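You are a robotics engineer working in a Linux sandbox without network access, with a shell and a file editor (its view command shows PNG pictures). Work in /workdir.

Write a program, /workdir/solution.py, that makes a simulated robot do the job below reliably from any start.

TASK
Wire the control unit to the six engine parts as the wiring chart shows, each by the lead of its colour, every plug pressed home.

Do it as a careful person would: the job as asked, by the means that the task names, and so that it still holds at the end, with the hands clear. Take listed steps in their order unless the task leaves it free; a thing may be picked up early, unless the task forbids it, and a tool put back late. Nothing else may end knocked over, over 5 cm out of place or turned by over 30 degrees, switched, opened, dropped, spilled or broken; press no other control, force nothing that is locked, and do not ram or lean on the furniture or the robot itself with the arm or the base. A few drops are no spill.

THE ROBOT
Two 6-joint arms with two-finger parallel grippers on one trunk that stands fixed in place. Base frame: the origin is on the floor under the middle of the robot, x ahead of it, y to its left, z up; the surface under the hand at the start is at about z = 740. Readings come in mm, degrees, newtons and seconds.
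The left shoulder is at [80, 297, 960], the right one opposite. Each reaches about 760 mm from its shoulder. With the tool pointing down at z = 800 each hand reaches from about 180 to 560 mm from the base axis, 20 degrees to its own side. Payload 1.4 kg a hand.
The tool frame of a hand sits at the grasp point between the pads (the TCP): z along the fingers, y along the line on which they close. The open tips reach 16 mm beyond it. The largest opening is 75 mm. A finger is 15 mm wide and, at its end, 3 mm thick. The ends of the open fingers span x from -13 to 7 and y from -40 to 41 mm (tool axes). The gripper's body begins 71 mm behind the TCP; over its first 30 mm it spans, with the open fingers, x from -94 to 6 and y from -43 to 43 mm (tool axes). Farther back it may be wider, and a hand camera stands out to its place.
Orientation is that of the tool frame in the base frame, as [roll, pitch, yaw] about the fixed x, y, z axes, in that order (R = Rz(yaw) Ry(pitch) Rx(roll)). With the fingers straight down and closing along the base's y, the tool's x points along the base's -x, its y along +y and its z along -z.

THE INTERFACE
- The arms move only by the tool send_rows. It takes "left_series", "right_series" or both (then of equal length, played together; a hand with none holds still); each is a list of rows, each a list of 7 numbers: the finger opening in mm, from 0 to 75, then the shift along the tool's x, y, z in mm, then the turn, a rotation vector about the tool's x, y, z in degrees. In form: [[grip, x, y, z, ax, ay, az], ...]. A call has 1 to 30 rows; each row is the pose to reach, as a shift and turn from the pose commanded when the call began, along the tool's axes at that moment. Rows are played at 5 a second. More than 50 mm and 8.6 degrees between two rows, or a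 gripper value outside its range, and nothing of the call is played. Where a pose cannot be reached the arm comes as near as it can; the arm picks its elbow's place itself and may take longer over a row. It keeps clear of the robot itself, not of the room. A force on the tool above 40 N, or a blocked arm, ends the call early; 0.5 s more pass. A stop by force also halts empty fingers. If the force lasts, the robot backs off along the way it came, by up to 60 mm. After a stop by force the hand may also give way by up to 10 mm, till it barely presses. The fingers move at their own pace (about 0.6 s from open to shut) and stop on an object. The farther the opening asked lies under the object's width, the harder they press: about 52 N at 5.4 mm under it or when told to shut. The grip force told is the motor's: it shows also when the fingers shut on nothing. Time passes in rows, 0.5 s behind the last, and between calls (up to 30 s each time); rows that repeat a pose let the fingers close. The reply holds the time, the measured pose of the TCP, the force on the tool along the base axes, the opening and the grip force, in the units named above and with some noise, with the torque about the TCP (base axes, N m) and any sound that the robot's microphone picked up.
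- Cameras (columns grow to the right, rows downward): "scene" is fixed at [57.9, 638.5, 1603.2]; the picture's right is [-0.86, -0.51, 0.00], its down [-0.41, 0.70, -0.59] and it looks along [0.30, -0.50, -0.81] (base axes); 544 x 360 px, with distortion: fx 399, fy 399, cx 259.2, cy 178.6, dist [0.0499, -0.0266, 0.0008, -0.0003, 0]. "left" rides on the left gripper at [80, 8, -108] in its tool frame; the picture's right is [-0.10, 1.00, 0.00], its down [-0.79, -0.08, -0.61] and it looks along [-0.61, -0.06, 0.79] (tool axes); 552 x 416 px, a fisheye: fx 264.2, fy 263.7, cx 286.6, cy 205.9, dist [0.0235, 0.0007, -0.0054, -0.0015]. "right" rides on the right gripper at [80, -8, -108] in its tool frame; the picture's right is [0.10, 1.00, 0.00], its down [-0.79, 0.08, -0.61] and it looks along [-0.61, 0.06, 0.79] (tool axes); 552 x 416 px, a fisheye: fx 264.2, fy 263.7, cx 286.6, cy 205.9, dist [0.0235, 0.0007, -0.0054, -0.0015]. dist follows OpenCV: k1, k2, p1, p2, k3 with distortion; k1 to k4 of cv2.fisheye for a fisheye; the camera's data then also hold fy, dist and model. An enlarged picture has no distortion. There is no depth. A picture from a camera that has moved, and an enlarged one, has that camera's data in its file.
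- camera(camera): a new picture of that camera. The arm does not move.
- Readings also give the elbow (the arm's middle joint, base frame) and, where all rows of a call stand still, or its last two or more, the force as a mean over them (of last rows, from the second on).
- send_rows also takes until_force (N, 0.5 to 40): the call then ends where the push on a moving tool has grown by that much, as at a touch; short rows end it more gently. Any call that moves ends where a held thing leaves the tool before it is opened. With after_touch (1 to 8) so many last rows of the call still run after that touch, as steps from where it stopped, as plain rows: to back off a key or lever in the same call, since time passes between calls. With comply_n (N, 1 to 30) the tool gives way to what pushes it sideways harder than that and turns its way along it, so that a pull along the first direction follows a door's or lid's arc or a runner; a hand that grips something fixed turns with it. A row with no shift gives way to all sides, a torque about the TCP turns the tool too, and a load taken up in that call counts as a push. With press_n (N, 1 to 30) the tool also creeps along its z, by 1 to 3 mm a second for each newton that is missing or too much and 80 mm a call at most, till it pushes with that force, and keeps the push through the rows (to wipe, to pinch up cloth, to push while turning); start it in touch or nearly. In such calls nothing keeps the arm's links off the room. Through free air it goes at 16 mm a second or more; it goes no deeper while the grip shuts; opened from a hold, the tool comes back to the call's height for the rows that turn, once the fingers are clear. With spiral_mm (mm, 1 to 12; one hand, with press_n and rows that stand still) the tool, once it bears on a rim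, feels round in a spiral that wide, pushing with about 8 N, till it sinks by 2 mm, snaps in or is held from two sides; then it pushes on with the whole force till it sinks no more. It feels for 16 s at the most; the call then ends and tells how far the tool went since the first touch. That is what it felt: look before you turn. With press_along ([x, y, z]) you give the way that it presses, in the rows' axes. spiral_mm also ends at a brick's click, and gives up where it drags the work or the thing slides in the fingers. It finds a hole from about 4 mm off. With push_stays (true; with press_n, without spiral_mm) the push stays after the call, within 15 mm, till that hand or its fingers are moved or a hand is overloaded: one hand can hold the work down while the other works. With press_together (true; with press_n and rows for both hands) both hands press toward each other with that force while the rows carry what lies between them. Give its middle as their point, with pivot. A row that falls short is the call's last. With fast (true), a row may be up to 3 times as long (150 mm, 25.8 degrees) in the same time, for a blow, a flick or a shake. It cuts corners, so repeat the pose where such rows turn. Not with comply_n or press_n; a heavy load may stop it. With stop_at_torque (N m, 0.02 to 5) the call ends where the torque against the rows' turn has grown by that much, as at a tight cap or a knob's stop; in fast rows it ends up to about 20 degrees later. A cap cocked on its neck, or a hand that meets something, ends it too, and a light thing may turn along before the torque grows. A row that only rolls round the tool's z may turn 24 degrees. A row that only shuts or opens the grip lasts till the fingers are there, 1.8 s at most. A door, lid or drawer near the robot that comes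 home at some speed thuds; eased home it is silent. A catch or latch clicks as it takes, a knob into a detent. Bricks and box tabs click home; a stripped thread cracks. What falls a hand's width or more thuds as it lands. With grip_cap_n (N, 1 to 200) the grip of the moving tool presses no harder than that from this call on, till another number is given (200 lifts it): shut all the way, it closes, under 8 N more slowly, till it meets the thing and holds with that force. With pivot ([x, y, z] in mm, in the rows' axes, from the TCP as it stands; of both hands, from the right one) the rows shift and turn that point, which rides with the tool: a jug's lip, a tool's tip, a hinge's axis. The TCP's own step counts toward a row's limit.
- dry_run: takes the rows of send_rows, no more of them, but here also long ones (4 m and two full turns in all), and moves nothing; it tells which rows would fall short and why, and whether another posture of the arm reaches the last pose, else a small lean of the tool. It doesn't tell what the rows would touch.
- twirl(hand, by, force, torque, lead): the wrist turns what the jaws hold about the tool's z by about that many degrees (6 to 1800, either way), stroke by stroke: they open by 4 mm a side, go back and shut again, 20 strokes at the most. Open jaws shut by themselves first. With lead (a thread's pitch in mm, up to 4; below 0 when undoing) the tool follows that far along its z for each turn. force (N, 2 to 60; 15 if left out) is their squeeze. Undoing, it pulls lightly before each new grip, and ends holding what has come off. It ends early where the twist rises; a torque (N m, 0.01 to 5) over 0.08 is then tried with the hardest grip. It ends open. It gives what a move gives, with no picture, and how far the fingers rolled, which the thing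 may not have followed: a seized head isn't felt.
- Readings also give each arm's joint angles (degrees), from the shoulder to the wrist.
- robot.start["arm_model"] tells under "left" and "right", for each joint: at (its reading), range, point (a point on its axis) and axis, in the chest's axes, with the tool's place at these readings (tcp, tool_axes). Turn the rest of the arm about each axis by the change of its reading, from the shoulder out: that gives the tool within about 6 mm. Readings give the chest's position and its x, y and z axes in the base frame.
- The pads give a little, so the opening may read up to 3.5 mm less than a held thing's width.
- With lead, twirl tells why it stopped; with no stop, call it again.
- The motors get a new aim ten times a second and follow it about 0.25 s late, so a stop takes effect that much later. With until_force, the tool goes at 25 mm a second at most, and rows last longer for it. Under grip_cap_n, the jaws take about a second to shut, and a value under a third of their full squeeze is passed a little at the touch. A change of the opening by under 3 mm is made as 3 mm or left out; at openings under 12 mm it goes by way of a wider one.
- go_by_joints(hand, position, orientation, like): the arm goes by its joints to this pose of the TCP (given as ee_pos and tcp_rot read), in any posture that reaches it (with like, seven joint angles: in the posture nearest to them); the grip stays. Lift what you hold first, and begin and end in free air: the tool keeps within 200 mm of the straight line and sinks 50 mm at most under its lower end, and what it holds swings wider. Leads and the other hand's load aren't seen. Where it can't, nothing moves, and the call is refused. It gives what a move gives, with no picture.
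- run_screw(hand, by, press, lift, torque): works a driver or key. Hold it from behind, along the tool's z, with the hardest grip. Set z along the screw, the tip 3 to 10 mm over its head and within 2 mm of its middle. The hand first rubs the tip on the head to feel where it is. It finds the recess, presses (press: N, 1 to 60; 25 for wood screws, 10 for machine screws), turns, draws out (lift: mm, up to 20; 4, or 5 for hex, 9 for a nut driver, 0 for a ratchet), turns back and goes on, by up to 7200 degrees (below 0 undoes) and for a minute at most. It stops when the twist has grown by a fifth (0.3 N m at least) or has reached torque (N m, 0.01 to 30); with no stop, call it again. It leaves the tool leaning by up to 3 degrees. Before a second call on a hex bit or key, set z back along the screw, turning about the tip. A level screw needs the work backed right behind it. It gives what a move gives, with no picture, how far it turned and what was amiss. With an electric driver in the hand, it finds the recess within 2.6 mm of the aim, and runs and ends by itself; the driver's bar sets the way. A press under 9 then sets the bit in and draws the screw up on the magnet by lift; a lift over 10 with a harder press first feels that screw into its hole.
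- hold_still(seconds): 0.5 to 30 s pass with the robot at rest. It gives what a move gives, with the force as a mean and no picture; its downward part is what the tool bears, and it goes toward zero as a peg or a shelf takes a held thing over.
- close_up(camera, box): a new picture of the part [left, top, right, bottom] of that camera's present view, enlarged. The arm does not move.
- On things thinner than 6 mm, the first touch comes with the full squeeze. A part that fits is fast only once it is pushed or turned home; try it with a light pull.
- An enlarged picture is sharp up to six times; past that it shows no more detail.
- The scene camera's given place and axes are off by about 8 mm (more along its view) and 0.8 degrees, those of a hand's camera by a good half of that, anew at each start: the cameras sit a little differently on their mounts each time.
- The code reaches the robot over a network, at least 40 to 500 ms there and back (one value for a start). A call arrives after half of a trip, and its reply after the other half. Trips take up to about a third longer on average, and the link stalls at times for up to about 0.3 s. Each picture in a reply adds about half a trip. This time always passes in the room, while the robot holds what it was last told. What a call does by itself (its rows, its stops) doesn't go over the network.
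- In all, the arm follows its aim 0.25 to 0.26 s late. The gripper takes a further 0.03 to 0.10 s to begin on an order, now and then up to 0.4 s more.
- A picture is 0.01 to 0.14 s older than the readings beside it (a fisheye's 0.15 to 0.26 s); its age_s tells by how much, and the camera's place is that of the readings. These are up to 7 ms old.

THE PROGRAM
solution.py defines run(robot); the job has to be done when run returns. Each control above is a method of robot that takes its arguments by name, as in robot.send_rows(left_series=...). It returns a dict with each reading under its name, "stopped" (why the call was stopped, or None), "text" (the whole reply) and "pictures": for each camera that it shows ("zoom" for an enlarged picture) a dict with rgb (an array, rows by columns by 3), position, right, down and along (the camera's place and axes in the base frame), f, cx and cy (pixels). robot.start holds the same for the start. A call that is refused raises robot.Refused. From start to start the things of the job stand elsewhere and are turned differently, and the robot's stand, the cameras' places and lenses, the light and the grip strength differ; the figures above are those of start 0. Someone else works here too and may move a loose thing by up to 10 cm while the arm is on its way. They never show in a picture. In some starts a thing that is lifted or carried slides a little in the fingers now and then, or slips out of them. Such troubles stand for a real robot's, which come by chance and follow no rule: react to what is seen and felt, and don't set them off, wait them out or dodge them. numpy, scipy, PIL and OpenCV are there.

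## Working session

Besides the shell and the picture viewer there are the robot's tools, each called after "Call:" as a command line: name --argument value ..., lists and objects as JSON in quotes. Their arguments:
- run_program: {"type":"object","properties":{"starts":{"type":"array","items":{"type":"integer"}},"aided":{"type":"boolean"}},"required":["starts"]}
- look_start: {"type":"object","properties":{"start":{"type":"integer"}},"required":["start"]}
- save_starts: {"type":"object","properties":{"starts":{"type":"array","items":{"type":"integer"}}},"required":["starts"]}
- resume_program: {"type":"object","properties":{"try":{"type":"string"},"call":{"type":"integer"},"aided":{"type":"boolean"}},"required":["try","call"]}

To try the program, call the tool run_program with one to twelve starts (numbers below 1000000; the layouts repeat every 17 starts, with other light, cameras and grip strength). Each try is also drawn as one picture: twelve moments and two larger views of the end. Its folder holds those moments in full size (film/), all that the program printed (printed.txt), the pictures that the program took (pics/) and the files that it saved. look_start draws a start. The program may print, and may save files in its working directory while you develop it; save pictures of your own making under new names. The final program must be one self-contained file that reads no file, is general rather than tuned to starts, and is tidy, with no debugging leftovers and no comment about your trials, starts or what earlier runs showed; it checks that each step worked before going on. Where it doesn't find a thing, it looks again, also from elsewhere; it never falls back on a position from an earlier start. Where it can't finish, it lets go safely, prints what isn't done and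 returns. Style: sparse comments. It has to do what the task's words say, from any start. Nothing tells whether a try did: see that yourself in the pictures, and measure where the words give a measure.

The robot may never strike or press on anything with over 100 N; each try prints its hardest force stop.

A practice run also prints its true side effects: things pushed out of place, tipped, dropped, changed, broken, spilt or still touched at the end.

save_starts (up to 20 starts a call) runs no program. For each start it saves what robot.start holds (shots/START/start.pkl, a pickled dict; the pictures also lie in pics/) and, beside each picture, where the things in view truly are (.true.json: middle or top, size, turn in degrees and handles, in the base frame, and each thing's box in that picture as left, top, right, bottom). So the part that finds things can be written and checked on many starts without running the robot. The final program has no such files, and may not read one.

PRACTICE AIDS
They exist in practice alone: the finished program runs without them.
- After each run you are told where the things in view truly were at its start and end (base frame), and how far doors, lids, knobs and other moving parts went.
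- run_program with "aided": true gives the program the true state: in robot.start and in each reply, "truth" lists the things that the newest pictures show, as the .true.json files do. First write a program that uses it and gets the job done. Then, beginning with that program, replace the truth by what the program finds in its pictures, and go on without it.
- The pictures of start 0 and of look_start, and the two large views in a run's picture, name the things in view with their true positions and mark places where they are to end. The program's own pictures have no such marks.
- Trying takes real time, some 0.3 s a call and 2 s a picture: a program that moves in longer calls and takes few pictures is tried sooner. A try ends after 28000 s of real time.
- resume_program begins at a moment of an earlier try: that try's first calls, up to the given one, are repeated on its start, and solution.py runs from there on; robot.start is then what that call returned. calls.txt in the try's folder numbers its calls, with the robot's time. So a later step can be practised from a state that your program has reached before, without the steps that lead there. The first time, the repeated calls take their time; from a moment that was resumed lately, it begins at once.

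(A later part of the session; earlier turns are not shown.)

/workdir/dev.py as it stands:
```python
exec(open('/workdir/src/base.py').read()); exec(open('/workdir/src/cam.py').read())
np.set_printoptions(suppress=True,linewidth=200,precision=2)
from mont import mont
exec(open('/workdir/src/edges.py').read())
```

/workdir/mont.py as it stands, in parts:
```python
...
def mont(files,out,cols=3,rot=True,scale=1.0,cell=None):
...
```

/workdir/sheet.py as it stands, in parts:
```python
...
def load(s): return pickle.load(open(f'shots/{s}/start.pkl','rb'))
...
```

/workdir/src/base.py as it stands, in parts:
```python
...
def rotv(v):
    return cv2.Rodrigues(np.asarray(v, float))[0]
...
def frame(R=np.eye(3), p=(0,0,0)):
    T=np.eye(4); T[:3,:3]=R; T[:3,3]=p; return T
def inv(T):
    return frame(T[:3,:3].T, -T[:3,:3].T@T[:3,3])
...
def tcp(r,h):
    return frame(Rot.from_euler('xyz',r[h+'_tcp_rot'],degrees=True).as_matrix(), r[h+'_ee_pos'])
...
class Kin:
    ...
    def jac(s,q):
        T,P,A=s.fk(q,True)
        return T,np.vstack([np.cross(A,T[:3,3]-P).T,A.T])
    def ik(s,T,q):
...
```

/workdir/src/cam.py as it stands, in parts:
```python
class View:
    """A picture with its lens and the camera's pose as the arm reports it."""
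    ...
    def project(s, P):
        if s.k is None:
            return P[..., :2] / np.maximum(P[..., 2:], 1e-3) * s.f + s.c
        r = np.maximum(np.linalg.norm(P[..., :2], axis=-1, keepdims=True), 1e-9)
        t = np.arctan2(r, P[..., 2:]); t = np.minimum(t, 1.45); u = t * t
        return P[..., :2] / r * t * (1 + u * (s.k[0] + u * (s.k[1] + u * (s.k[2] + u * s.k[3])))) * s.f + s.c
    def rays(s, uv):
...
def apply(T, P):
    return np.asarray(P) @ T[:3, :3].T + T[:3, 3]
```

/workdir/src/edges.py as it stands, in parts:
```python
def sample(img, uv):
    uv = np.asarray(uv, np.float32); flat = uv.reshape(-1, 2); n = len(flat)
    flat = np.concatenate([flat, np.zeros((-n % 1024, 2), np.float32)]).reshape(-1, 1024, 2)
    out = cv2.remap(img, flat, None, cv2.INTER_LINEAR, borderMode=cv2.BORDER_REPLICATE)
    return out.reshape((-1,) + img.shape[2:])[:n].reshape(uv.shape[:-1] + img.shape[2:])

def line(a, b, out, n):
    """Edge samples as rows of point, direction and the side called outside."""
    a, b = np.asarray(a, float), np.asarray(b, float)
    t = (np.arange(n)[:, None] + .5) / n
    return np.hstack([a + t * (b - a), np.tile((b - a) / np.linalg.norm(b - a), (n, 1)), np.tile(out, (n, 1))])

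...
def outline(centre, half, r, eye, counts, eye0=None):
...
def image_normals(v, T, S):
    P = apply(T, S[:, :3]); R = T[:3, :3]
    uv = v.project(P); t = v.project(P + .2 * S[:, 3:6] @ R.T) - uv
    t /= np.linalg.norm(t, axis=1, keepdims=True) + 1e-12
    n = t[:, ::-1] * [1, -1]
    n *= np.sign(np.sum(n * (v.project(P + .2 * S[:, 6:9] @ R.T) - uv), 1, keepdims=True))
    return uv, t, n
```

```bash
cd /workdir; R=$(ls -d runs/*start0 | tail -1); echo $R; tail -54 $R/out.txt | cut -c11-; python3 - <<E
from dev import *
log=pickle.load(open('$R/log.pkl','rb'))
ims=[]
for i,e in enumerate(log):
    if e['tag'] in('finger','own'):
        im=e['pic']['rgb'][::-1,::-1,::-1].copy(); im=(255*(im/255)**.6).astype(np.uint8); cv2.putText(im,str(i),(5,20),0,0.7,(0,255,255),2); ims.append(im)
mont(ims,'v/m.png',4,rot=False,scale=.75)
E
```

```text
runs/006_start0
[441.5 200.  830. ] 2 None [444.3 199.9 833.6] [-0.4 -0.4 -0.2] [0.8, -0.8, 0.7] 20.1
[443. 200. 830.] 2 None [444.3 199.9 833.6] [-0.4 -0.4 -0.3] [0.1, -0.3, 1.6] 20.1
[444.5 200.  830. ] 2 None [444.4 200.7 832.9] [-0.4 -0.3 -0.2] [-2.5, 1.8, 0.3] 20.1
[446. 200. 830.] 2 None [443.6 200.5 831.1] [-0.3 -0.  -0.2] [-2.4, 1.1, 0.2] 20.1
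[447.5 200.  830. ] 2 None [444.6 200.2 831.1] [-0.3 -0.1 -0.1] [-2.5, 2.2, 0.9] 20.1
[449. 200. 830.] 2 None [446.7 200.  831.2] [-0.3 -0.2 -0.1] [-2.8, 1.2, 0.3] 20.1
[447.5 200.  830. ] 2 None [446.8 200.2 831.3] [-0.3 -0.2 -0.1] [-0.2, 0.8, 0.6] 20.1
[446. 200. 830.] 2 None [446.5 199.7 831.2] [-0.3 -0.2 -0.1] [-0.1, -0.1, 0.0] 20.1
[444.5 200.  830. ] 2 None [445.9 199.6 830.7] [-0.3 -0.1 -0.2] [0.5, 0.2, 0.3] 20.1
[443. 200. 830.] 2 None [443.8 200.2 829. ] [-0.3  0.2 -0.1] [1.2, -0.2, 0.3] 20.1
[441.5 200.  830. ] 2 None [441.8 200.5 827.9] [-0.2  0.4 -0.2] [1.9, -1.8, 0.1] 20.1
[440. 200. 830.] 2 None [440.2 201.  826.3] [-0.1  0.6 -0.2] [2.5, -0.3, -0.2] 20.1
[438.5 200.  830. ] 2 None [436.9 201.7 825.4] [ 0.   0.9 -0.2] [2.3, -0.2, 0.2] 20.1
[437. 200. 830.] 2 None [435.3 202.  826.1] [-0.1  0.8 -0.2] [1.9, -0.6, -1.3] 20.1
[435.5 200.  830. ] 2 None [434.5 202.4 825.7] [ 0.   0.9 -0.2] [2.8, -1.0, -0.4] 20.1
[434. 200. 830.] 2 None [432.3 202.2 826.3] [ 0.   0.8 -0.3] [1.6, -0.5, 0.1] 20.1
[432.5 200.  830. ] 2 None [430.5 202.  826.4] [ 0.   0.8 -0.3] [1.9, 0.3, -0.4] 20.1
[440. 200. 830.] 2 None [437.1 200.1 830.9] [-0.3 -0.1 -0.3] [-3.1, 0.9, 0.9] 20.1
[440.  201.5 830. ] 2 None [437.5 201.2 830.7] [-0.3 -0.1 -0.2] [-2.3, 0.3, 0.0] 20.1
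[440. 203. 830.] 2 None [437.8 201.6 830.7] [-0.3 -0.1 -0.1] [-0.6, 0.6, 0.4] 20.1
[440.  204.5 830. ] 2 None [437.9 202.6 830.9] [-0.3 -0.1 -0.1] [-0.2, 0.0, 1.1] 20.1
[440. 206. 830.] 2 None [438.3 204.4 830.8] [-0.2 -0.1  0.1] [-0.7, -0.1, -0.3] 20.1
[440.  207.5 830. ] 2 None [438.6 206.4 830.7] [-0.1 -0.   0.1] [0.0, -0.3, 0.5] 20.1
[440. 209. 830.] 2 None [438.9 207.4 830.8] [ 0.  -0.1  0.2] [1.5, -0.4, 1.4] 20.1
[440.  207.5 830. ] 2 None [438.9 207.4 830.7] [-0.   0.   0.2] [0.6, -0.7, -0.3] 20.1
[440. 206. 830.] 2 None [438.7 206.3 830.8] [-0.  0.  0.] [-0.6, -0.1, 0.7] 20.1
[440.  204.5 830. ] 2 None [438.6 205.8 830.8] [-0.  0.  0.] [0.2, 0.1, -0.6] 20.1
[440. 203. 830.] 2 None [438.5 205.4 830.8] [-0.  -0.  -0.1] [-1.1, 1.0, 0.9] 20.1
[440.  201.5 830. ] 2 None [438.3 204.1 831. ] [-0.1 -0.1 -0.2] [0.4, 1.2, 0.4] 20.1
[440. 200. 830.] 2 None [437.9 202.5 830.8] [-0.2 -0.1 -0.2] [-1.6, 2.2, 0.3] 20.1
[440.  198.5 830. ] 2 None [437.5 199.9 830.8] [-0.3 -0.1 -0.4] [-2.4, 0.7, 1.0] 20.1
[440. 197. 830.] 2 None [437.4 199.4 830.7] [-0.3 -0.1 -0.4] [-2.1, 1.1, -0.4] 20.1
[440.  195.5 830. ] 2 None [438.1 197.5 830.3] [-0.3 -0.1 -0.4] [-2.8, 1.0, 0.4] 20.1
[440. 194. 830.] 2 None [438.4 195.9 831. ] [-0.3 -0.2 -0.4] [-1.9, 1.6, -0.4] 20.1
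[440.  192.5 830. ] 2 None [438.7 194.4 831.2] [-0.3 -0.3 -0.3] [-2.5, 0.6, 0.8] 20.1
[440. 200. 830.] 2 None [439.7 197.8 831.4] [-0.3 -0.4 -0.2] [1.2, -2.0, 0.1] 20.1
[440.  200.  831.5] 2 None [440.  198.9 831.3] [-0.2 -0.3 -0. ] [-0.4, 0.0, 0.3] 20.1
[440. 200. 833.] 2 None [439.4 199.2 831. ] [-0.2 -0.2 -0. ] [-1.1, 0.3, 0.2] 20.1
[440.  200.  834.5] 2 None [437.9 199.4 830.9] [-0.1  0.2 -0. ] [-0.2, -0.5, -0.9] 20.1
[440. 200. 836.] 2 None [437.6 199.8 830.8] [0.  0.2 0. ] [-0.3, 0.0, -0.8] 20.1
[440.  200.  837.5] 2 None [436.3 200.4 830.7] [ 0.1  0.6 -0.1] [-0.3, 0.4, -3.5] 20.1
[440. 200. 839.] 2 None [436.8 200.4 831.7] [ 0.1  0.7 -0.1] [-0.3, -0.5, -2.1] 20.1
[440.  200.  837.5] 2 None [436.8 200.2 831.6] [ 0.1  0.7 -0.1] [-0.7, 0.3, 0.1] 20.1
[440. 200. 836.] 2 None [436.9 200.2 831.8] [ 0.1  0.6 -0.1] [0.3, -0.9, -1.2] 20.1
[440.  200.  834.5] 2 None [437.2 200.1 831.7] [ 0.1  0.6 -0.1] [0.4, -0.1, 0.7] 20.1
[440. 200. 833.] 2 None [438.5 199.7 832.2] [0.  0.2 0. ] [0.1, 0.0, -0.2] 20.1
[440.  200.  831.5] 2 None [439.7 199.6 832.6] [-0.1 -0.   0. ] [1.3, -1.0, -0.4] 20.1
[440. 200. 830.] 2 None [440.2 198.9 832.5] [-0.2 -0.3 -0.1] [0.2, -0.3, 1.8] 20.1
[440.  200.  828.5] 2 None [440.5 199.5 832.2] [-0.2 -0.4 -0. ] [0.3, -0.8, 0.0] 20.1
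[440. 200. 827.] 2 None [440.7 199.3 831.8] [-0.3 -0.5 -0.1] [-0.2, -0.7, 1.0] 20.1
[440.  200.  825.5] 2 None [441.2 199.1 830.4] [-0.3 -0.5 -0.1] [-0.7, -1.7, 1.3] 20.1
[440. 200. 824.] 2 None [441.3 198.8 829.7] [-0.3 -0.7 -0.1] [0.0, 0.6, 1.1] 20.1
[440.  200.  822.5] 2 None [441.7 198.9 827.8] [-0.3 -0.7  0. ] [-0.3, 0.1, 1.1] 20.1
[440. 200. 830.] 2 None [439.7 199.8 827.3] [-0.1 -0.1  0. ] [0.9, -1.0, -2.1] 20.1
```

View /workdir/v/m.png

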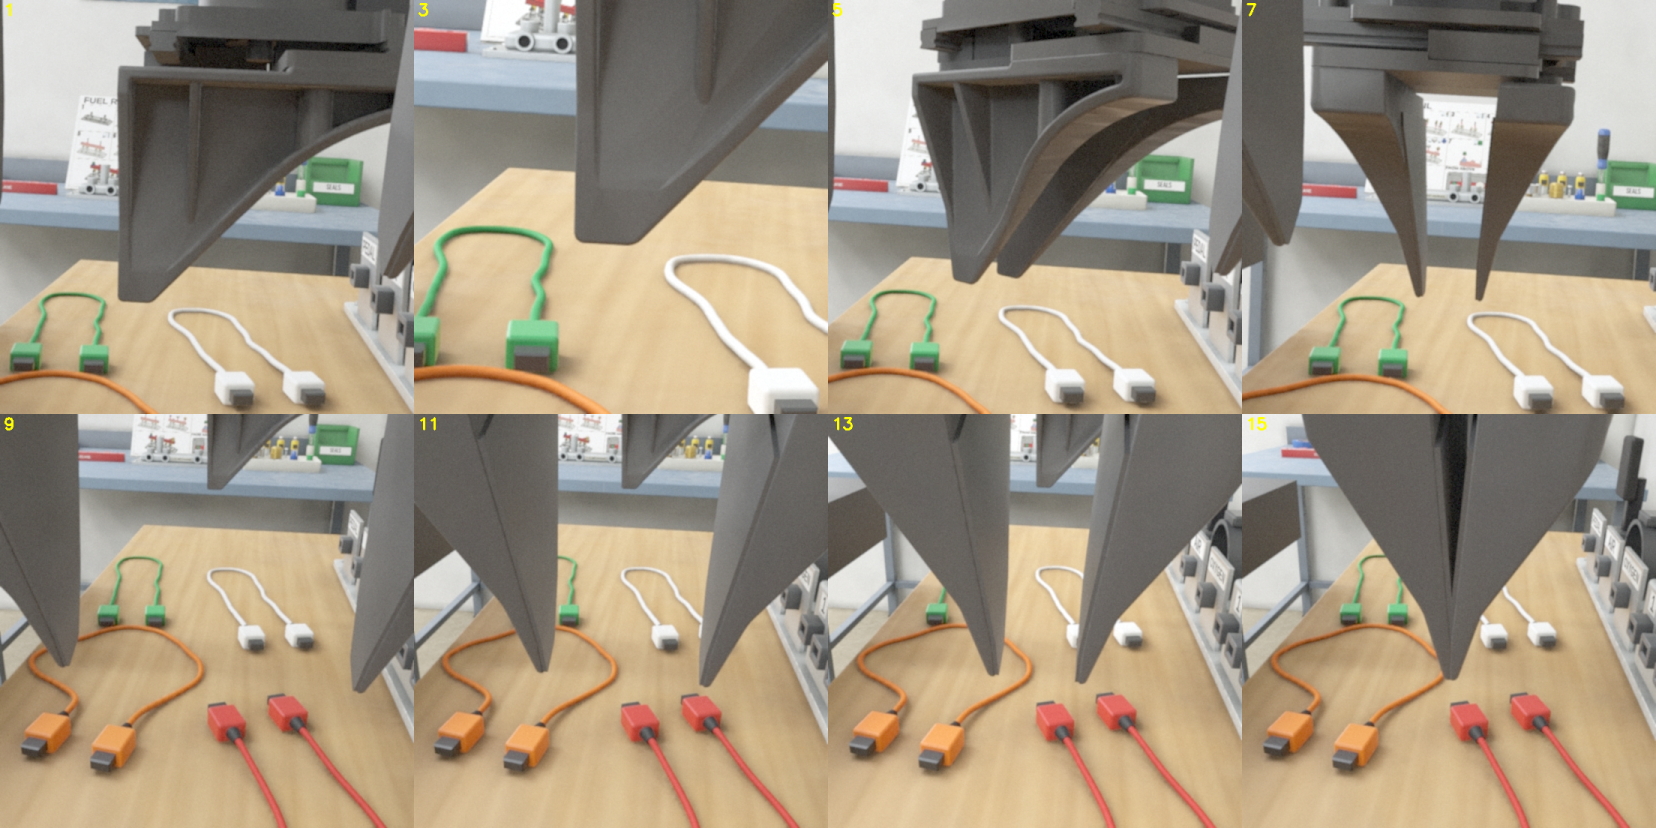

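```bash
cd /workdir; cat > t4.py <<'E'
from dev import *
for run,s in (('005_start0',0),('005_start16',16),('006_start0',0)):
  log=pickle.load(open(f'runs/{run}/log.pkl','rb')); st=pickle.load(open(f'shots/{s}/start.pkl','rb'))
  for h in ('left','right'):
    k=Kin(st,h); E=[];TAU=[]
    for e in log:
        if e['hand']!=h or e['box'] is not None: continue
        r=e['read']; q=np.radians(r[h+'_joint angles'])[J]; qm=k.ik(tcp(r,h),q); qc=k.ik(e['cmd'],q)
        T,Jm=k.jac(qm); tau=Jm[:3].T@r[h+'_force']/1000+Jm[3:].T@r[h+'_ft_torque']
        E.append(qc-qm); TAU.append(tau)
    E=np.array(E);TAU=np.array(TAU)
    print(run,h,'K',np.array([-np.polyfit(E[:,j],TAU[:,j],1)[0] for j in range(6)]),'corr',np.array([np.corrcoef(E[:,j],TAU[:,j])[0,1] for j in range(6)]))
    if run[:3]=='005' and h=='left': print(np.c_[np.degrees(E),TAU])
E
python3 t4.py
```

```text
005_start0 left K [ 25.23   3.17  64.   -41.09  -7.01   8.87] corr [-0.58 -0.1  -0.88  0.84  0.68 -0.81]
[[-0.21  0.9   0.03 -0.44 -0.46  0.32 -0.19 -0.97 -0.76 -0.32  0.05 -0.02]
 [ 0.48 -0.85  0.59 -0.6   0.58  0.45 -0.08 -0.09 -0.48 -0.22  0.04 -0.08]
 [ 0.14  0.22 -0.3   0.01  0.27  0.2  -0.22  0.26  1.01  0.49  0.11 -0.09]
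 [ 0.35  0.59 -0.51  0.47  0.56  0.36 -0.31 -0.31  0.22  0.11  0.16 -0.11]
 [ 0.2   1.09 -1.22  0.74  0.54  0.26 -0.09  0.13  0.71  0.39  0.09 -0.08]
 [-0.27  0.01 -1.18  1.14 -0.59  0.26 -0.17  0.6   1.24  0.75  0.09 -0.1 ]
 [-0.43 -0.96  0.57 -0.45 -0.65 -0.82  0.21 -0.27 -0.91 -0.57 -0.06  0.04]
 [-0.35 -0.6   0.08 -0.07 -0.51 -0.35  0.07  0.11 -0.66 -0.56 -0.02  0.09]
 [-0.16 -0.29 -0.52  0.35 -0.36 -0.27 -0.04  0.27  0.49  0.25  0.01  0.05]
 [-0.1   0.81 -0.85  0.72 -0.36 -0.24  0.39  0.28  1.09  0.69 -0.16  0.11]
 [ 0.23  0.45  0.41 -0.27  0.27  0.37 -0.26 -0.59 -0.85 -0.35  0.11 -0.09]
 [ 0.18  0.93 -0.77  0.38 -0.27 -0.4  -0.07  0.06  0.72  0.42 -0.02  0.06]
 [ 0.4   0.99 -0.85  0.61  0.68  0.53 -0.49  0.19  0.6   0.35  0.16 -0.06]]
005_start0 right K [ 50.79 -20.08  42.25 -43.93  -8.51  13.66] corr [-0.57  0.64 -0.78  0.74  0.48 -0.76]
005_start16 left K [ 88.25   7.67  58.35 -32.51 -17.81  10.1 ] corr [-0.57 -0.18 -0.85  0.7   0.7  -0.76]
[[-0.09  0.46  0.8  -0.68 -0.39  0.48  0.34 -0.98 -0.94 -0.44 -0.16 -0.  ]
 [ 0.04 -0.79  0.68 -0.63  0.34  0.48 -0.1   0.2  -0.52 -0.24  0.05 -0.05]
 [ 0.36  0.28 -0.87  0.25  0.48  0.6  -0.58  0.38  0.89  0.44  0.25 -0.14]
 [ 0.12  0.54 -0.67  0.76  0.46  0.55 -0.41  0.    0.42  0.2   0.15 -0.09]
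 [ 0.06  0.54 -0.97  0.97  0.44  0.45 -0.39  0.25  0.7   0.38  0.16 -0.05]
 [-0.2  -0.61 -1.38  0.98 -0.36  0.63 -0.14  0.72  0.38 -0.01 -0.   -0.03]
 [-0.03 -0.61  0.07 -0.12 -0.24 -0.28  0.28 -0.14 -0.84 -0.58 -0.12  0.11]
 [-0.04 -0.64  0.2  -0.31 -0.22 -0.28  0.56 -0.16 -0.84 -0.58 -0.24  0.14]
 [-0.12  0.12 -0.65 -0.04 -0.35 -0.38  0.48  0.37  0.55  0.27 -0.22  0.13]
 [ 0.03  0.53 -0.99  0.99 -0.24 -0.26  0.48  0.69  1.66  0.97 -0.21  0.11]
 [-0.18  0.62  0.02 -0.16  0.3   0.33  0.16 -0.17 -0.46 -0.21 -0.08 -0.02]
 [-0.03  0.75 -0.79  0.68 -0.5  -0.57 -0.18 -0.17  0.44  0.28  0.05  0.02]
 [-0.02  0.84 -0.86  0.39  0.21  0.29 -0.24  0.05  1.03  0.73  0.16 -0.17]]
005_start16 right K [ 63.29 -18.57  63.09 -42.29 -12.29  10.05] corr [-0.74  0.68 -0.83  0.73  0.8  -0.81]
006_start0 left K [ 44.05  -4.93  64.27 -58.78  -8.47   5.87] corr [-0.71  0.32 -0.94  0.87  0.62 -0.74]Traceback (most recent call last):
  File "/workdir/t4.py", line 10, in <module>
    E.append(qc-qm); TAU.append(tau)
             ~~^~~
TypeError: unsupported operand type(s) for -: 'NoneType' and 'float'
```

```bash
cd /workdir; python3 - <<E
from dev import *
log=pickle.load(open('runs/006_start0/log.pkl','rb'))
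ims=[]
for i,e in enumerate(log):
    if e['tag'] in('plug',):
        im=e['pic']['rgb'][::-1,::-1,::-1].copy(); cv2.putText(im,str(i),(5,40),0,1.4,(0,255,255),3); ims.append(im)
mont(ims,'v/m.png',6,rot=False,scale=.5)
E
```

```text
(no output)
```

View /workdir/v/m.png

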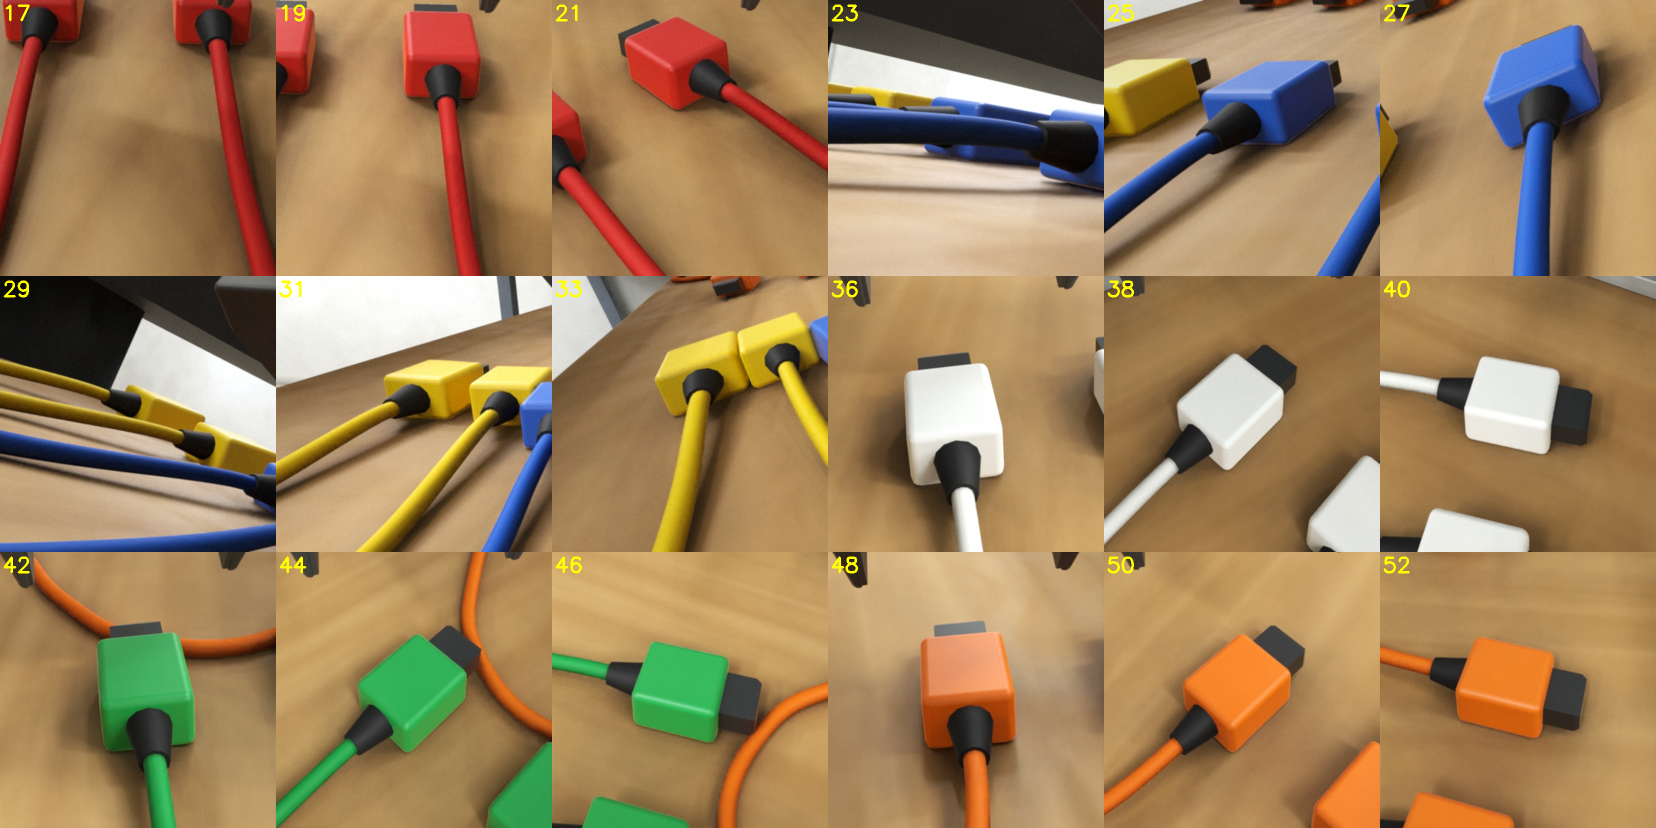

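```bash
cd /workdir; head -32 runs/006_start0/out.txt | cut -c6-; python3 - <<E
from dev import *
log=pickle.load(open('runs/006_start0/log.pkl','rb'))
for i in (0,8,16,18,22): print(log[i]['read']['right_joint angles'], [l for l in log[i]['read']['text'].split('\n') if not l.startswith(('left_','right_','chest','time'))])
E
```

```text
right [300, -100, 900] 4 None [299.4 -99.5 904.6] [ 0.6 -0.6  0. ] [0.3, 0.2, 1.5] 75.0
left [350, 130, 860] 7 None [345.5 131.3 860.7] [-0.1  0.4 -0.2] [-1.7, 2.8, -0.1] 75.0
right [370, -20, 900] 15 None [367.4 -20.5 899.7] [-0.4  0.1 -0.2] [-2.5, 0.4, 0.0] 75.0
left [350, 130, 860] 7 None [350.9 130.4 861. ] [-0.4 -0.   0.7] [1.3, 0.0, -0.1] 20.1
left [350, 130, 860] 7 None [349.5 130.2 856.7] [0.5 0.9 0.8] [3.1, -1.6, -0.4] 20.1
left [350, 330, 900] 13 None [348.3 329.2 895.3] [ 0.1  0.6 -0.6] [-0.6, -0.7, -2.5] 75.0
right [370, -20, 900] 3 None [368.7 -21.6 901.5] [ 0.3 -0.1 -0.2] [-2.9, -1.5, -0.7] 75.0
right [370, -20, 900] 2 None [368.9 -21.1 901.6] [ 0.2 -0.3 -0.2] [-1.0, -0.6, 0.6] 40.0
right [370, -20, 900] 2 None [368.9 -21.4 901.2] [ 0.1 -0.1 -0.2] [-2.5, -1.6, 0.0] 20.1
right [370, -20, 900] 2 None [368.9 -21.2 901.3] [ 0.2 -0.1 -0.2] [-1.3, 0.2, 0.1] 0.0
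right [414, 173, 790] 8 None [415.6 153.4 809.9] [ 0.8 -1.4 -3. ] [-4.1, -4.3, 1.1] 40.0
right [414, 173, 820] 5 None [410.3 151.3 805.9] [18.5  2.4 20. ] [0.0, 0.4, 0.7] 40.0
right [414, 173, 830] 6 None [405.8 148.2 806.4] [17.9  3.4 20.3] [5.0, 4.5, -0.4] 40.0
right [356, -31, 790] 8 None [425.6   0.8 755.7] [25.4 -1.7 23.6] [-2.5, 7.8, 10.4] 39.7
right [356, -31, 820] 5 None [429.7 -14.  761. ] [26.7 -1.5 24.2] [-0.4, 3.8, 4.1] 40.0
right [356, -31, 830] 6 None [436.8 -30.9 765.8] [21.7 -2.1 23.4] [3.0, 3.5, 1.9] 40.0
right [265, -25, 790] 10 None [402.7 -26.6 768. ] [ 26.1 -16.   23.8] [4.9, 2.7, 11.3] 39.1
right [265, -25, 820] 5 None [369.8 -51.5 759.4] [23.  -6.1 21.9] [3.3, 1.8, 3.5] 40.0
right [265, -25, 830] 6 None [357.2 -60.9 765.1] [21.  -3.3 22.2] [2.8, 2.8, 0.8] 40.0
right [300, -300, 950] 11 None [ 469.  -346.3  783.6] [18.4  2.2 20. ] [-3.7, 1.2, 1.8] 75.0
left [429, 310, 790] 12 None [427.7 309.4 791.7] [ 0.3 -0.3 -0. ] [-2.3, -1.1, 0.9] 40.0
left [429, 310, 820] 8 None [428.3 310.4 820.3] [-0.3 -0.4 -0.1] [-2.2, 0.3, -0.7] 40.0
left [429, 310, 830] 9 None [428.2 311.  825.9] [-0.2  0.8 -0.3] [2.6, 0.6, -1.3] 40.0
left [291, 336, 790] 17 None [292.  336.2 790.9] [ 0.6 -0.4  0.3] [-1.5, -1.0, 1.2] 40.0
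left [291, 336, 820] 8 None [289.6 336.2 818.9] [-0.1 -0.2  0.1] [-0.6, 0.6, 0.4] 40.0
left [291, 336, 830] 9 None [291.5 335.9 829.2] [-0.1  0.3 -0.3] [1.6, 1.4, -1.9] 40.0
left [304, 120, 790] 19 None [303.9 122.2 791.5] [ 0.3 -0.7  0.6] [-1.5, 0.6, 0.6] 40.0
left [304, 120, 820] 8 None [303.7 120.8 820.9] [-0.7 -0.4 -0.1] [-1.9, 1.7, -0.7] 40.0
left [304, 120, 830] 9 None [305.1 119.6 827.6] [ 0.   0.3 -0.1] [2.1, -0.3, -1.2] 40.0
left [380, 250, 980] 8 None [380.7 251.1 978.2] [ 0.3 -0.7  0.1] [-2.5, 0.6, -1.4] 75.0
left [440, 200, 830] 6 None [444.4 199.8 833.8] [-0.4 -0.5 -0.3] [-0.1, 1.3, 0.8] 20.1
left [441.5 200.  830. ] 2 None [444.3 199.9 833.6] [-0.4 -0.4 -0.2] [0.8, -0.8, 0.7] 20.1
[30.6, 15.7, 0.0, 113.9, 19.5, 49.1, -47.4] ["right joints allow a turn about the tool's z of: [170.0, -70.0]"]
[37.0, 21.9, 0.0, 97.4, 41.1, 66.4, -48.7] ["right joints allow a turn about the tool's z of: [170.0, -70.0]"]
[48.1, 76.8, 0.0, 20.9, 65.6, 64.4, -58.5] ["right hand out of reach, approached as far as the arm can: row 8 (row 8: the arm can't take that pose from this posture; short by 25.0 mm and 2.0 degrees)", "right joints allow a turn about the tool's z of: [0.0, 0.0]"]
[48.7, 77.8, 0.0, 19.6, 66.9, 65.8, -56.1] ["right hand out of reach, approached as far as the arm can: row 1 (row 1: the arm can't take that pose from this posture; short by 4.0 mm and 3.0 degrees)", "right joints allow a turn about the tool's z of: [0.0, -60.0]"]
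[26.2, 51.7, 0.0, 92.9, 21.3, 36.3, -79.2] ["right joints allow a turn about the tool's z of: [210.0, -30.0]"]
```

```bash
cd /workdir; cat > t5.py <<'E'
from dev import *
import json,glob
cols={'red':(0,0,255),'blue':(255,0,0),'green':(0,160,0),'yellow':(0,200,220),'orange':(0,120,255)}
W=np.full((700,1400,3),255,np.uint8)
def feat(c): l=np.log(np.asarray(c,float)+8); return l[...,0]-l[...,1],l[...,1]-l[...,2]
def dot(f,c,o,r=2): cv2.circle(W,(int(o+300+f[0]*190),int(420-f[1]*190)),r,c,-1)
for o in (0,700):
    for t in np.arange(-1.5,2.1,.5):
        cv2.line(W,(int(o+300+t*190),0),(int(o+300+t*190),700),(220,)*3); cv2.line(W,(o,int(420-t*190)),(o+700,int(420-t*190)),(220,)*3)
    dot((0,0),(0,0,0),o,4)
ws=[]
for d in sorted(glob.glob('shots/*')):
    st=pickle.load(open(d+'/start.pkl','rb'))
    for c in('left','right'):
        v=View(st['pictures'][c]); im=v.rgb.astype(np.float32)
        g=np.stack(np.meshgrid(np.arange(290,460,4.),np.arange(-250,450,4.),[740.]),-1).reshape(-1,3)
        uv=v.project(apply(inv(v.T),g)); ok=(uv[:,1]<165)&(uv[:,1]>20)&(np.abs(uv[:,0]-286)<200)
        px=sample(im,uv[ok]); wood=np.median(px,0); ws.append(wood); gain=np.array([170,125,70])/wood
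        for p in px[::150]: dot(feat(p),(120,150,180),0,1); dot(feat(p*gain),(120,150,180),700,1)
        for t in json.load(open(f'{d}/pics/000_{c}.true.json'))['things']:
            if 'plug' in t['name']:
                b=t['box']; u=np.array([(b[0]+b[2])/2,(b[1]+b[3])/2]); 
                if b[2]-b[0]<22 or u[1]>165 or u[1]<5 or abs(u[0]-286)>230: continue
                p=sample(im,u[None])[0]; dot(feat(p),cols[t['name'].split()[0]],0); dot(feat(p*gain),cols[t['name'].split()[0]],700)
ws=np.array(ws); print(np.percentile(ws,[0,10,50,90,100],axis=0)); print(ws[:12])
cv2.imwrite('v/m.png',W)
E
python3 t5.py
```

```text
Traceback (most recent call last):
  File "/workdir/t5.py", line 22, in <module>
    b=t['box']; u=np.array([(b[0]+b[2])/2,(b[1]+b[3])/2]);
      ~^^^^^^^
KeyError: 'box'
```

View /workdir/v/m.png

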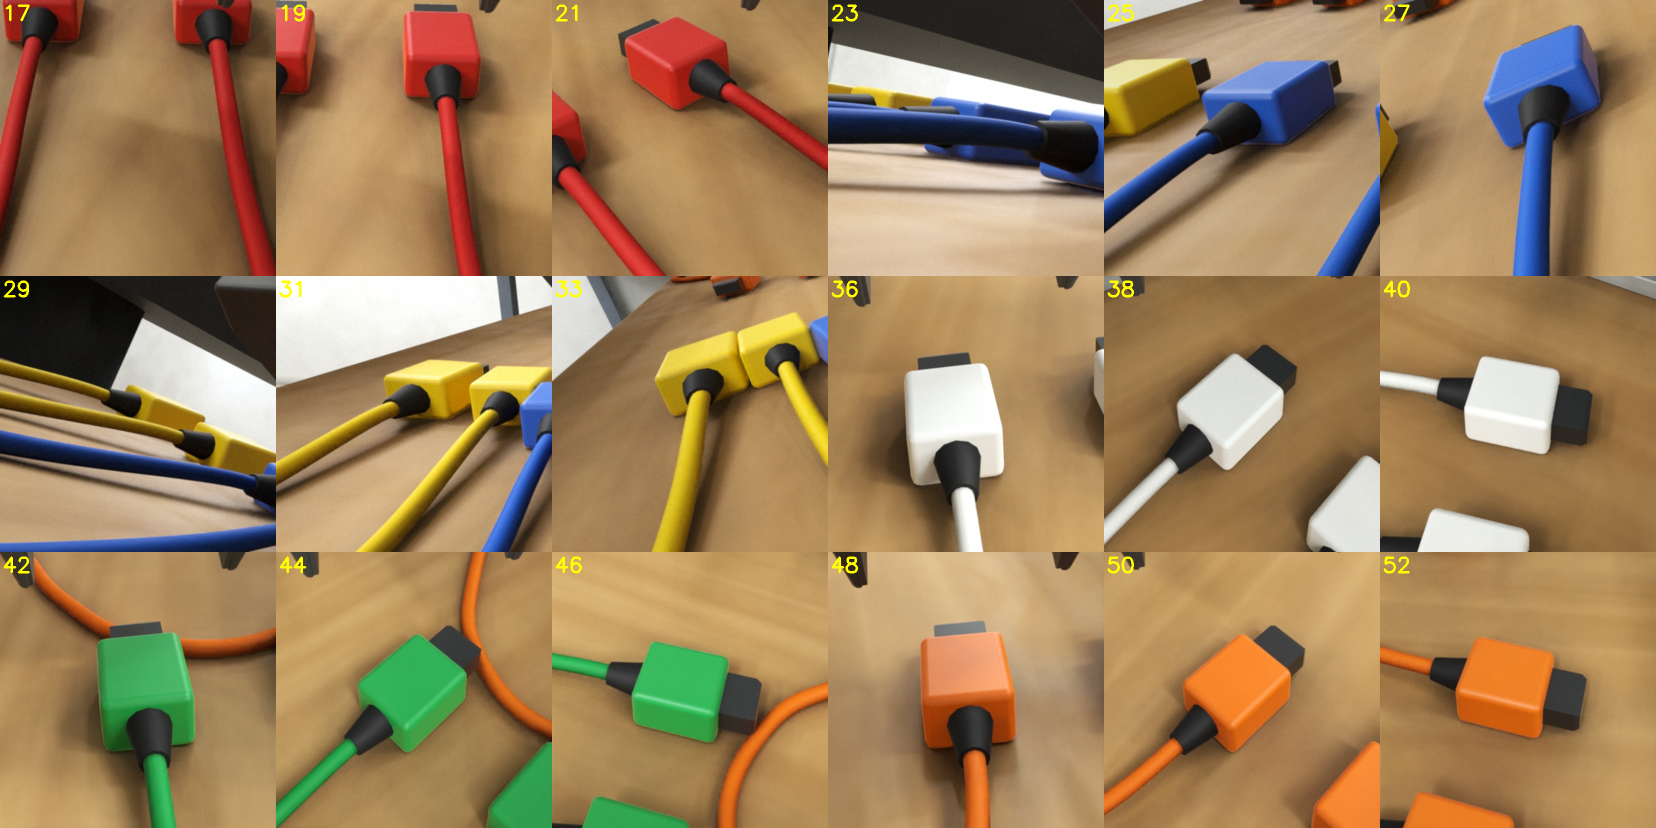

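```bash
cd /workdir; sed -i "s/if 'plug' in t\['name'\]:/if 'plug' in t['name'] and 'box' in t:/" t5.py; python3 t5.py
```

```text
[[102.08  79.44  43.02]
 [119.86  87.1   50.16]
 [140.44 104.13  60.33]
 [160.28 117.41  69.08]
 [172.54 134.14  86.22]]
[[159.55 121.48  75.63]
 [146.39 109.96  68.15]
 [124.41  89.18  50.25]
 [136.44  97.4   54.22]
 [125.75  87.77  45.79]
 [129.35  91.69  48.06]
 [130.76  99.56  64.55]
 [102.08  79.44  50.69]
 [160.   110.5   61.03]
 [161.53 114.74  61.75]
 [172.54 119.38  64.4 ]
 [152.1  107.1   58.86]]
```

View /workdir/v/m.png

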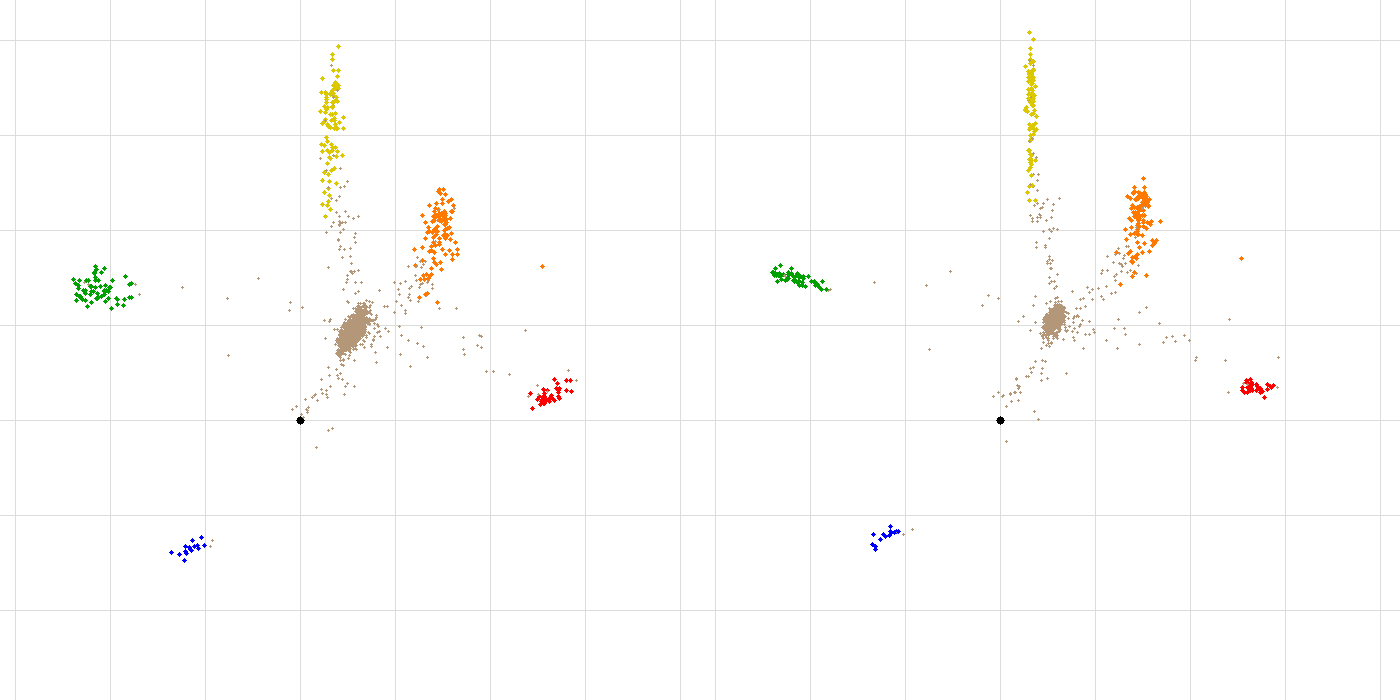

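```bash
cd /workdir; df -h . | tail -1; cat > ba2.py <<'E'
from dev import *
from scipy.optimize import least_squares
from scipy.ndimage import gaussian_filter1d
from ba import pert
P0=dict(L=24,r=1.5,nl=10,nw=13,nh=7,nr=.5,bl=10,b0=4.3,b1=2.7)
def cone(x0,r0,x1,r1,eye,n):
    out=[]; rho=np.hypot(eye[1],eye[2]); ph=np.arctan2(eye[2],eye[1])
    ra=r0+(r1-r0)*(eye[0]-x0)/(x1-x0)
    for s in(1,-1):
        a=ph+s*np.arccos(np.clip(ra/rho,-1,1)); u=np.array([0,np.cos(a),np.sin(a)])
        out.append(line(u*r0+[x0,0,0],u*r1+[x1,0,0],u,n))
    return np.vstack(out)
def model(p,eye,eye0):
    L=p['L']/2
    b=outline((0,0,0),(L,10,7),p['r'],eye,(12,10,7),(eye0,np.zeros(3),np.array([10.5,8.5,5.5])))
    n=outline((L+p['nl']/2-1,0,0),(p['nl']/2+1,p['nw']/2,p['nh']/2),p['nr'],eye,(6,7,4),(eye0,np.array([16.,0,0]),np.array([5.5,6,3])))
    c=cone(-L,p['b0'],-L-p['bl'],p['b1'],eye,6)
    S=[b,n,c]; kind=np.r_[[0]*len(b),[1]*len(n),[2]*len(c)]
    return np.vstack(S),kind
def hit(P,eye,lo,hi):
    d=eye-P; d=np.where(np.abs(d)<1e-9,1e-9,d); a=(lo-P)/d; b=(hi-P)/d
    t0=np.minimum(a,b).max(1); t1=np.maximum(a,b).min(1); return (t1>np.maximum(t0,0))&(t0<1)
def search(img,uv,t,n,R):
    k=np.arange(-R-4,R+4.01,.5)
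    pts=uv[:,None,None]+k[None,:,None,None]*n[:,None,None]+np.array([-1.5,0,1.5])[None,None,:,None]*t[:,None,None]
    pr=sample(img,pts).mean(2); d=np.linalg.norm(gaussian_filter1d(pr,1.5,axis=1,order=1),axis=2)*2
    w=d*np.exp(-.5*(k/R)**2); w[:,:3]=w[:,-3:]=-1
    j=w.argmax(1); i=np.arange(len(j)); j=np.clip(j,1,len(k)-2)
    a,b,c=d[i,j-1],d[i,j],d[i,j+1]
    off=k[j]+.5*np.clip(.5*(a-c)/np.minimum(a-2*b+c,-1e-9),-1,1)
    return uv+off[:,None]*n,b
if __name__=='__main__':
    log=pickle.load(open('runs/006_start0/log.pkl','rb')); p=dict(P0); pics=[]
    cells={36:(3,1),38:(4,1),40:(5,1),42:(0,2),44:(1,2),46:(2,2),48:(3,2),50:(4,2),52:(5,2)}
    ctr={36:(955,424),38:(1231,411),40:(1511,405),42:(146,692),44:(412,693),46:(680,692),48:(967,691),50:(1237,693),52:(1505,688)}
    for i,(cx,cy) in cells.items():
        v=View(log[i]['pic']); u=551-2*(np.array(ctr[i])-[276*cx,276*cy]); d=v.T[:3,:3]@v.rays(u); c=v.T[:3,3]
        yaw=[-77,-81,-100][(i-36)//6]; P=c+d*(747-c[2])/d[2]
        pics.append(dict(i=i,v=v,T=inv(v.T)@frame(rotv([0,0,np.radians(yaw)]),P),g=v.rgb.astype(np.float32)))
    names=[k for k in P0 if k not in('bl',)]
    def pt(T,x): return T@frame(rotv(x[3:]/20),x[:3])
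    for it,R in enumerate([20,16,12,10,8,6,4,3,3,2,2]):
        for q in pics:
            v=q['v'];T=q['T']; q['eye']=eye=inv(T)[:3,3]
            S,kind=model(p,eye,eye); uv,t,n=image_normals(v,T,S); L=p['L']/2
            hid=np.where(kind==0,hit(S[:,:3],eye,np.array([-L-30,-5,-5]),np.array([-L,5,5]))|hit(S[:,:3],eye,np.array([L,-7,-4]),np.array([L+10,7,4])),hit(S[:,:3],eye,np.array([-L,-10.3,-7.3]),np.array([L+.3,10.3,7.3])))
            q['obs'],st=search(q['g'],uv,t,n,R); q['nrm']=n; q['w']=(~hid)&(st>4)
        def res1(q,p,x):
            S,_=model(p,q['eye'],q['eye']); return np.sum((q['v'].project(apply(pt(q['T'],x),S[:,:3]))-q['obs'])*q['nrm'],1)
        for _ in range(3):
            N=len(names); A=np.zeros((N+6*len(pics),)*2); b=np.zeros(len(A)); allr=[]
            for j,q in enumerate(pics):
                r=res1(q,p,np.zeros(6)); Jm=[(res1(q,{**p,k:p[k]+.01},np.zeros(6))-r)/.01 for k in names]+[(res1(q,p,np.eye(6)[k]*.01)-r)/.01 for k in range(6)]
                Jm=np.array(Jm).T; w=q['w']/(1+(r/(R/3))**2); idx=np.r_[np.arange(N),N+6*j+np.arange(6)]
                A[np.ix_(idx,idx)]+=Jm.T@(Jm*w[:,None]); b[idx]+=Jm.T@(w*r); allr.append(r[q['w']>0]); q['r']=r
            d=-np.linalg.solve(A+np.diag(np.r_[np.full(N,10. if it>2 else 3000),np.tile([1,1,1,30,30,30],len(pics))]),b)
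            for k,dd in zip(names,d): p[k]+=dd
            for j,q in enumerate(pics): q['T']=pt(q['T'],d[N+6*j:N+6*j+6])
    print({k:round(float(v),2) for k,v in p.items()}); ims=[]
    for q in pics:
        W=q['v'].T@q['T']; print(q['i'],round(np.median(np.abs(q['r'][q['w']>0])),2),W[:3,3],Rot.from_matrix(W[:3,:3]).as_euler('xyz',degrees=True))
        im=q['v'].rgb[...,::-1].copy(); S,_=model(p,q['eye'],q['eye']); L=p['L']/2
        ring=[[-L-10,p['b1']*np.cos(a),p['b1']*np.sin(a)] for a in np.arange(0,6.28,.4)]
        for u in q['v'].project(apply(q['T'],np.vstack([S[q['w'],:3],ring]))): cv2.circle(im,(int(u[0]*16),int(u[1]*16)),24,(255,0,255),-1,cv2.LINE_AA,4)
        ims.append(im[70:480,70:480])
    mont([ims[k] for k in (0,2,4,6)],'v/m.png',4)
E
time python3 ba2.py
```

```text
/dev/vda        252G  1.8G   80G   3% /
{'L': 24.36, 'r': 1.33, 'nl': 10.1, 'nw': 13.81, 'nh': 9.26, 'nr': 2.04, 'bl': 10.0, 'b0': 5.07, 'b1': 3.32}
36 0.2 [430.96 315.6  746.94] [ -0.39   4.2  -75.88]
38 0.23 [429.63 312.36 745.27] [ -1.62   0.92 -76.17]
40 0.11 [428.93 310.77 744.94] [ -1.33   0.67 -76.4 ]
42 0.58 [289.29 338.3  746.67] [  0.48   3.32 -81.39]
44 0.33 [288.98 336.81 744.95] [ -1.71  -0.21 -82.27]
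46 0.26 [287.91 336.56 744.27] [ -2.58   0.32 -82.02]
48 0.27 [304.09 122.69 746.76] [  -0.5     3.08 -101.07]
50 0.23 [302.43 123.18 746.22] [  -1.33    0.57 -100.84]
52 0.27 [301.93 122.39 745.08] [  -2.37    0.51 -100.99]
real	0m4.608s
user	0m4.480s
sys	0m0.192s
```

View /workdir/v/m.png

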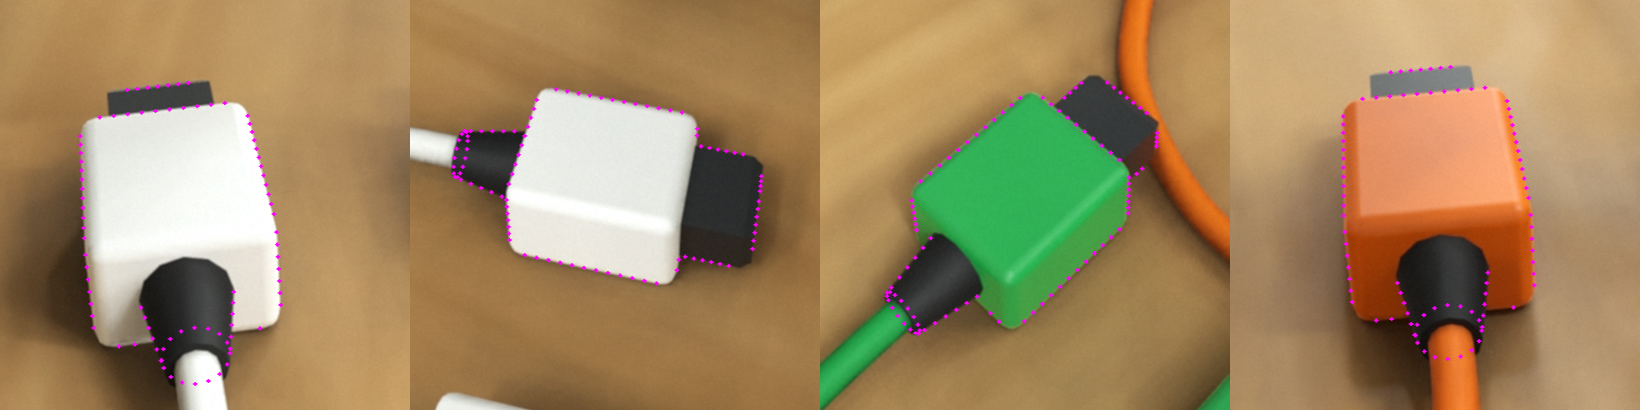

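```bash
cd /workdir; python3 - <<E
from dev import *
log=pickle.load(open('runs/006_start0/log.pkl','rb'))
ims=[]
for i in (46,52,38):
    im=log[i]['pic']['rgb'][::-1,::-1,::-1][110:440,90:470]; ims.append((255*(im/255)**.6).astype(np.uint8))
im=cv2.imread('runs/003_start0/pics/009_zoom.png')[::-1,::-1][300:520,250:503]; ims.append(cv2.resize((255*(im/255)**.6).astype(np.uint8),(380,330),interpolation=cv2.INTER_CUBIC))
mont(ims,'v/m.png',2,rot=False,scale=1.6)
E
```

```text
(no output)
```

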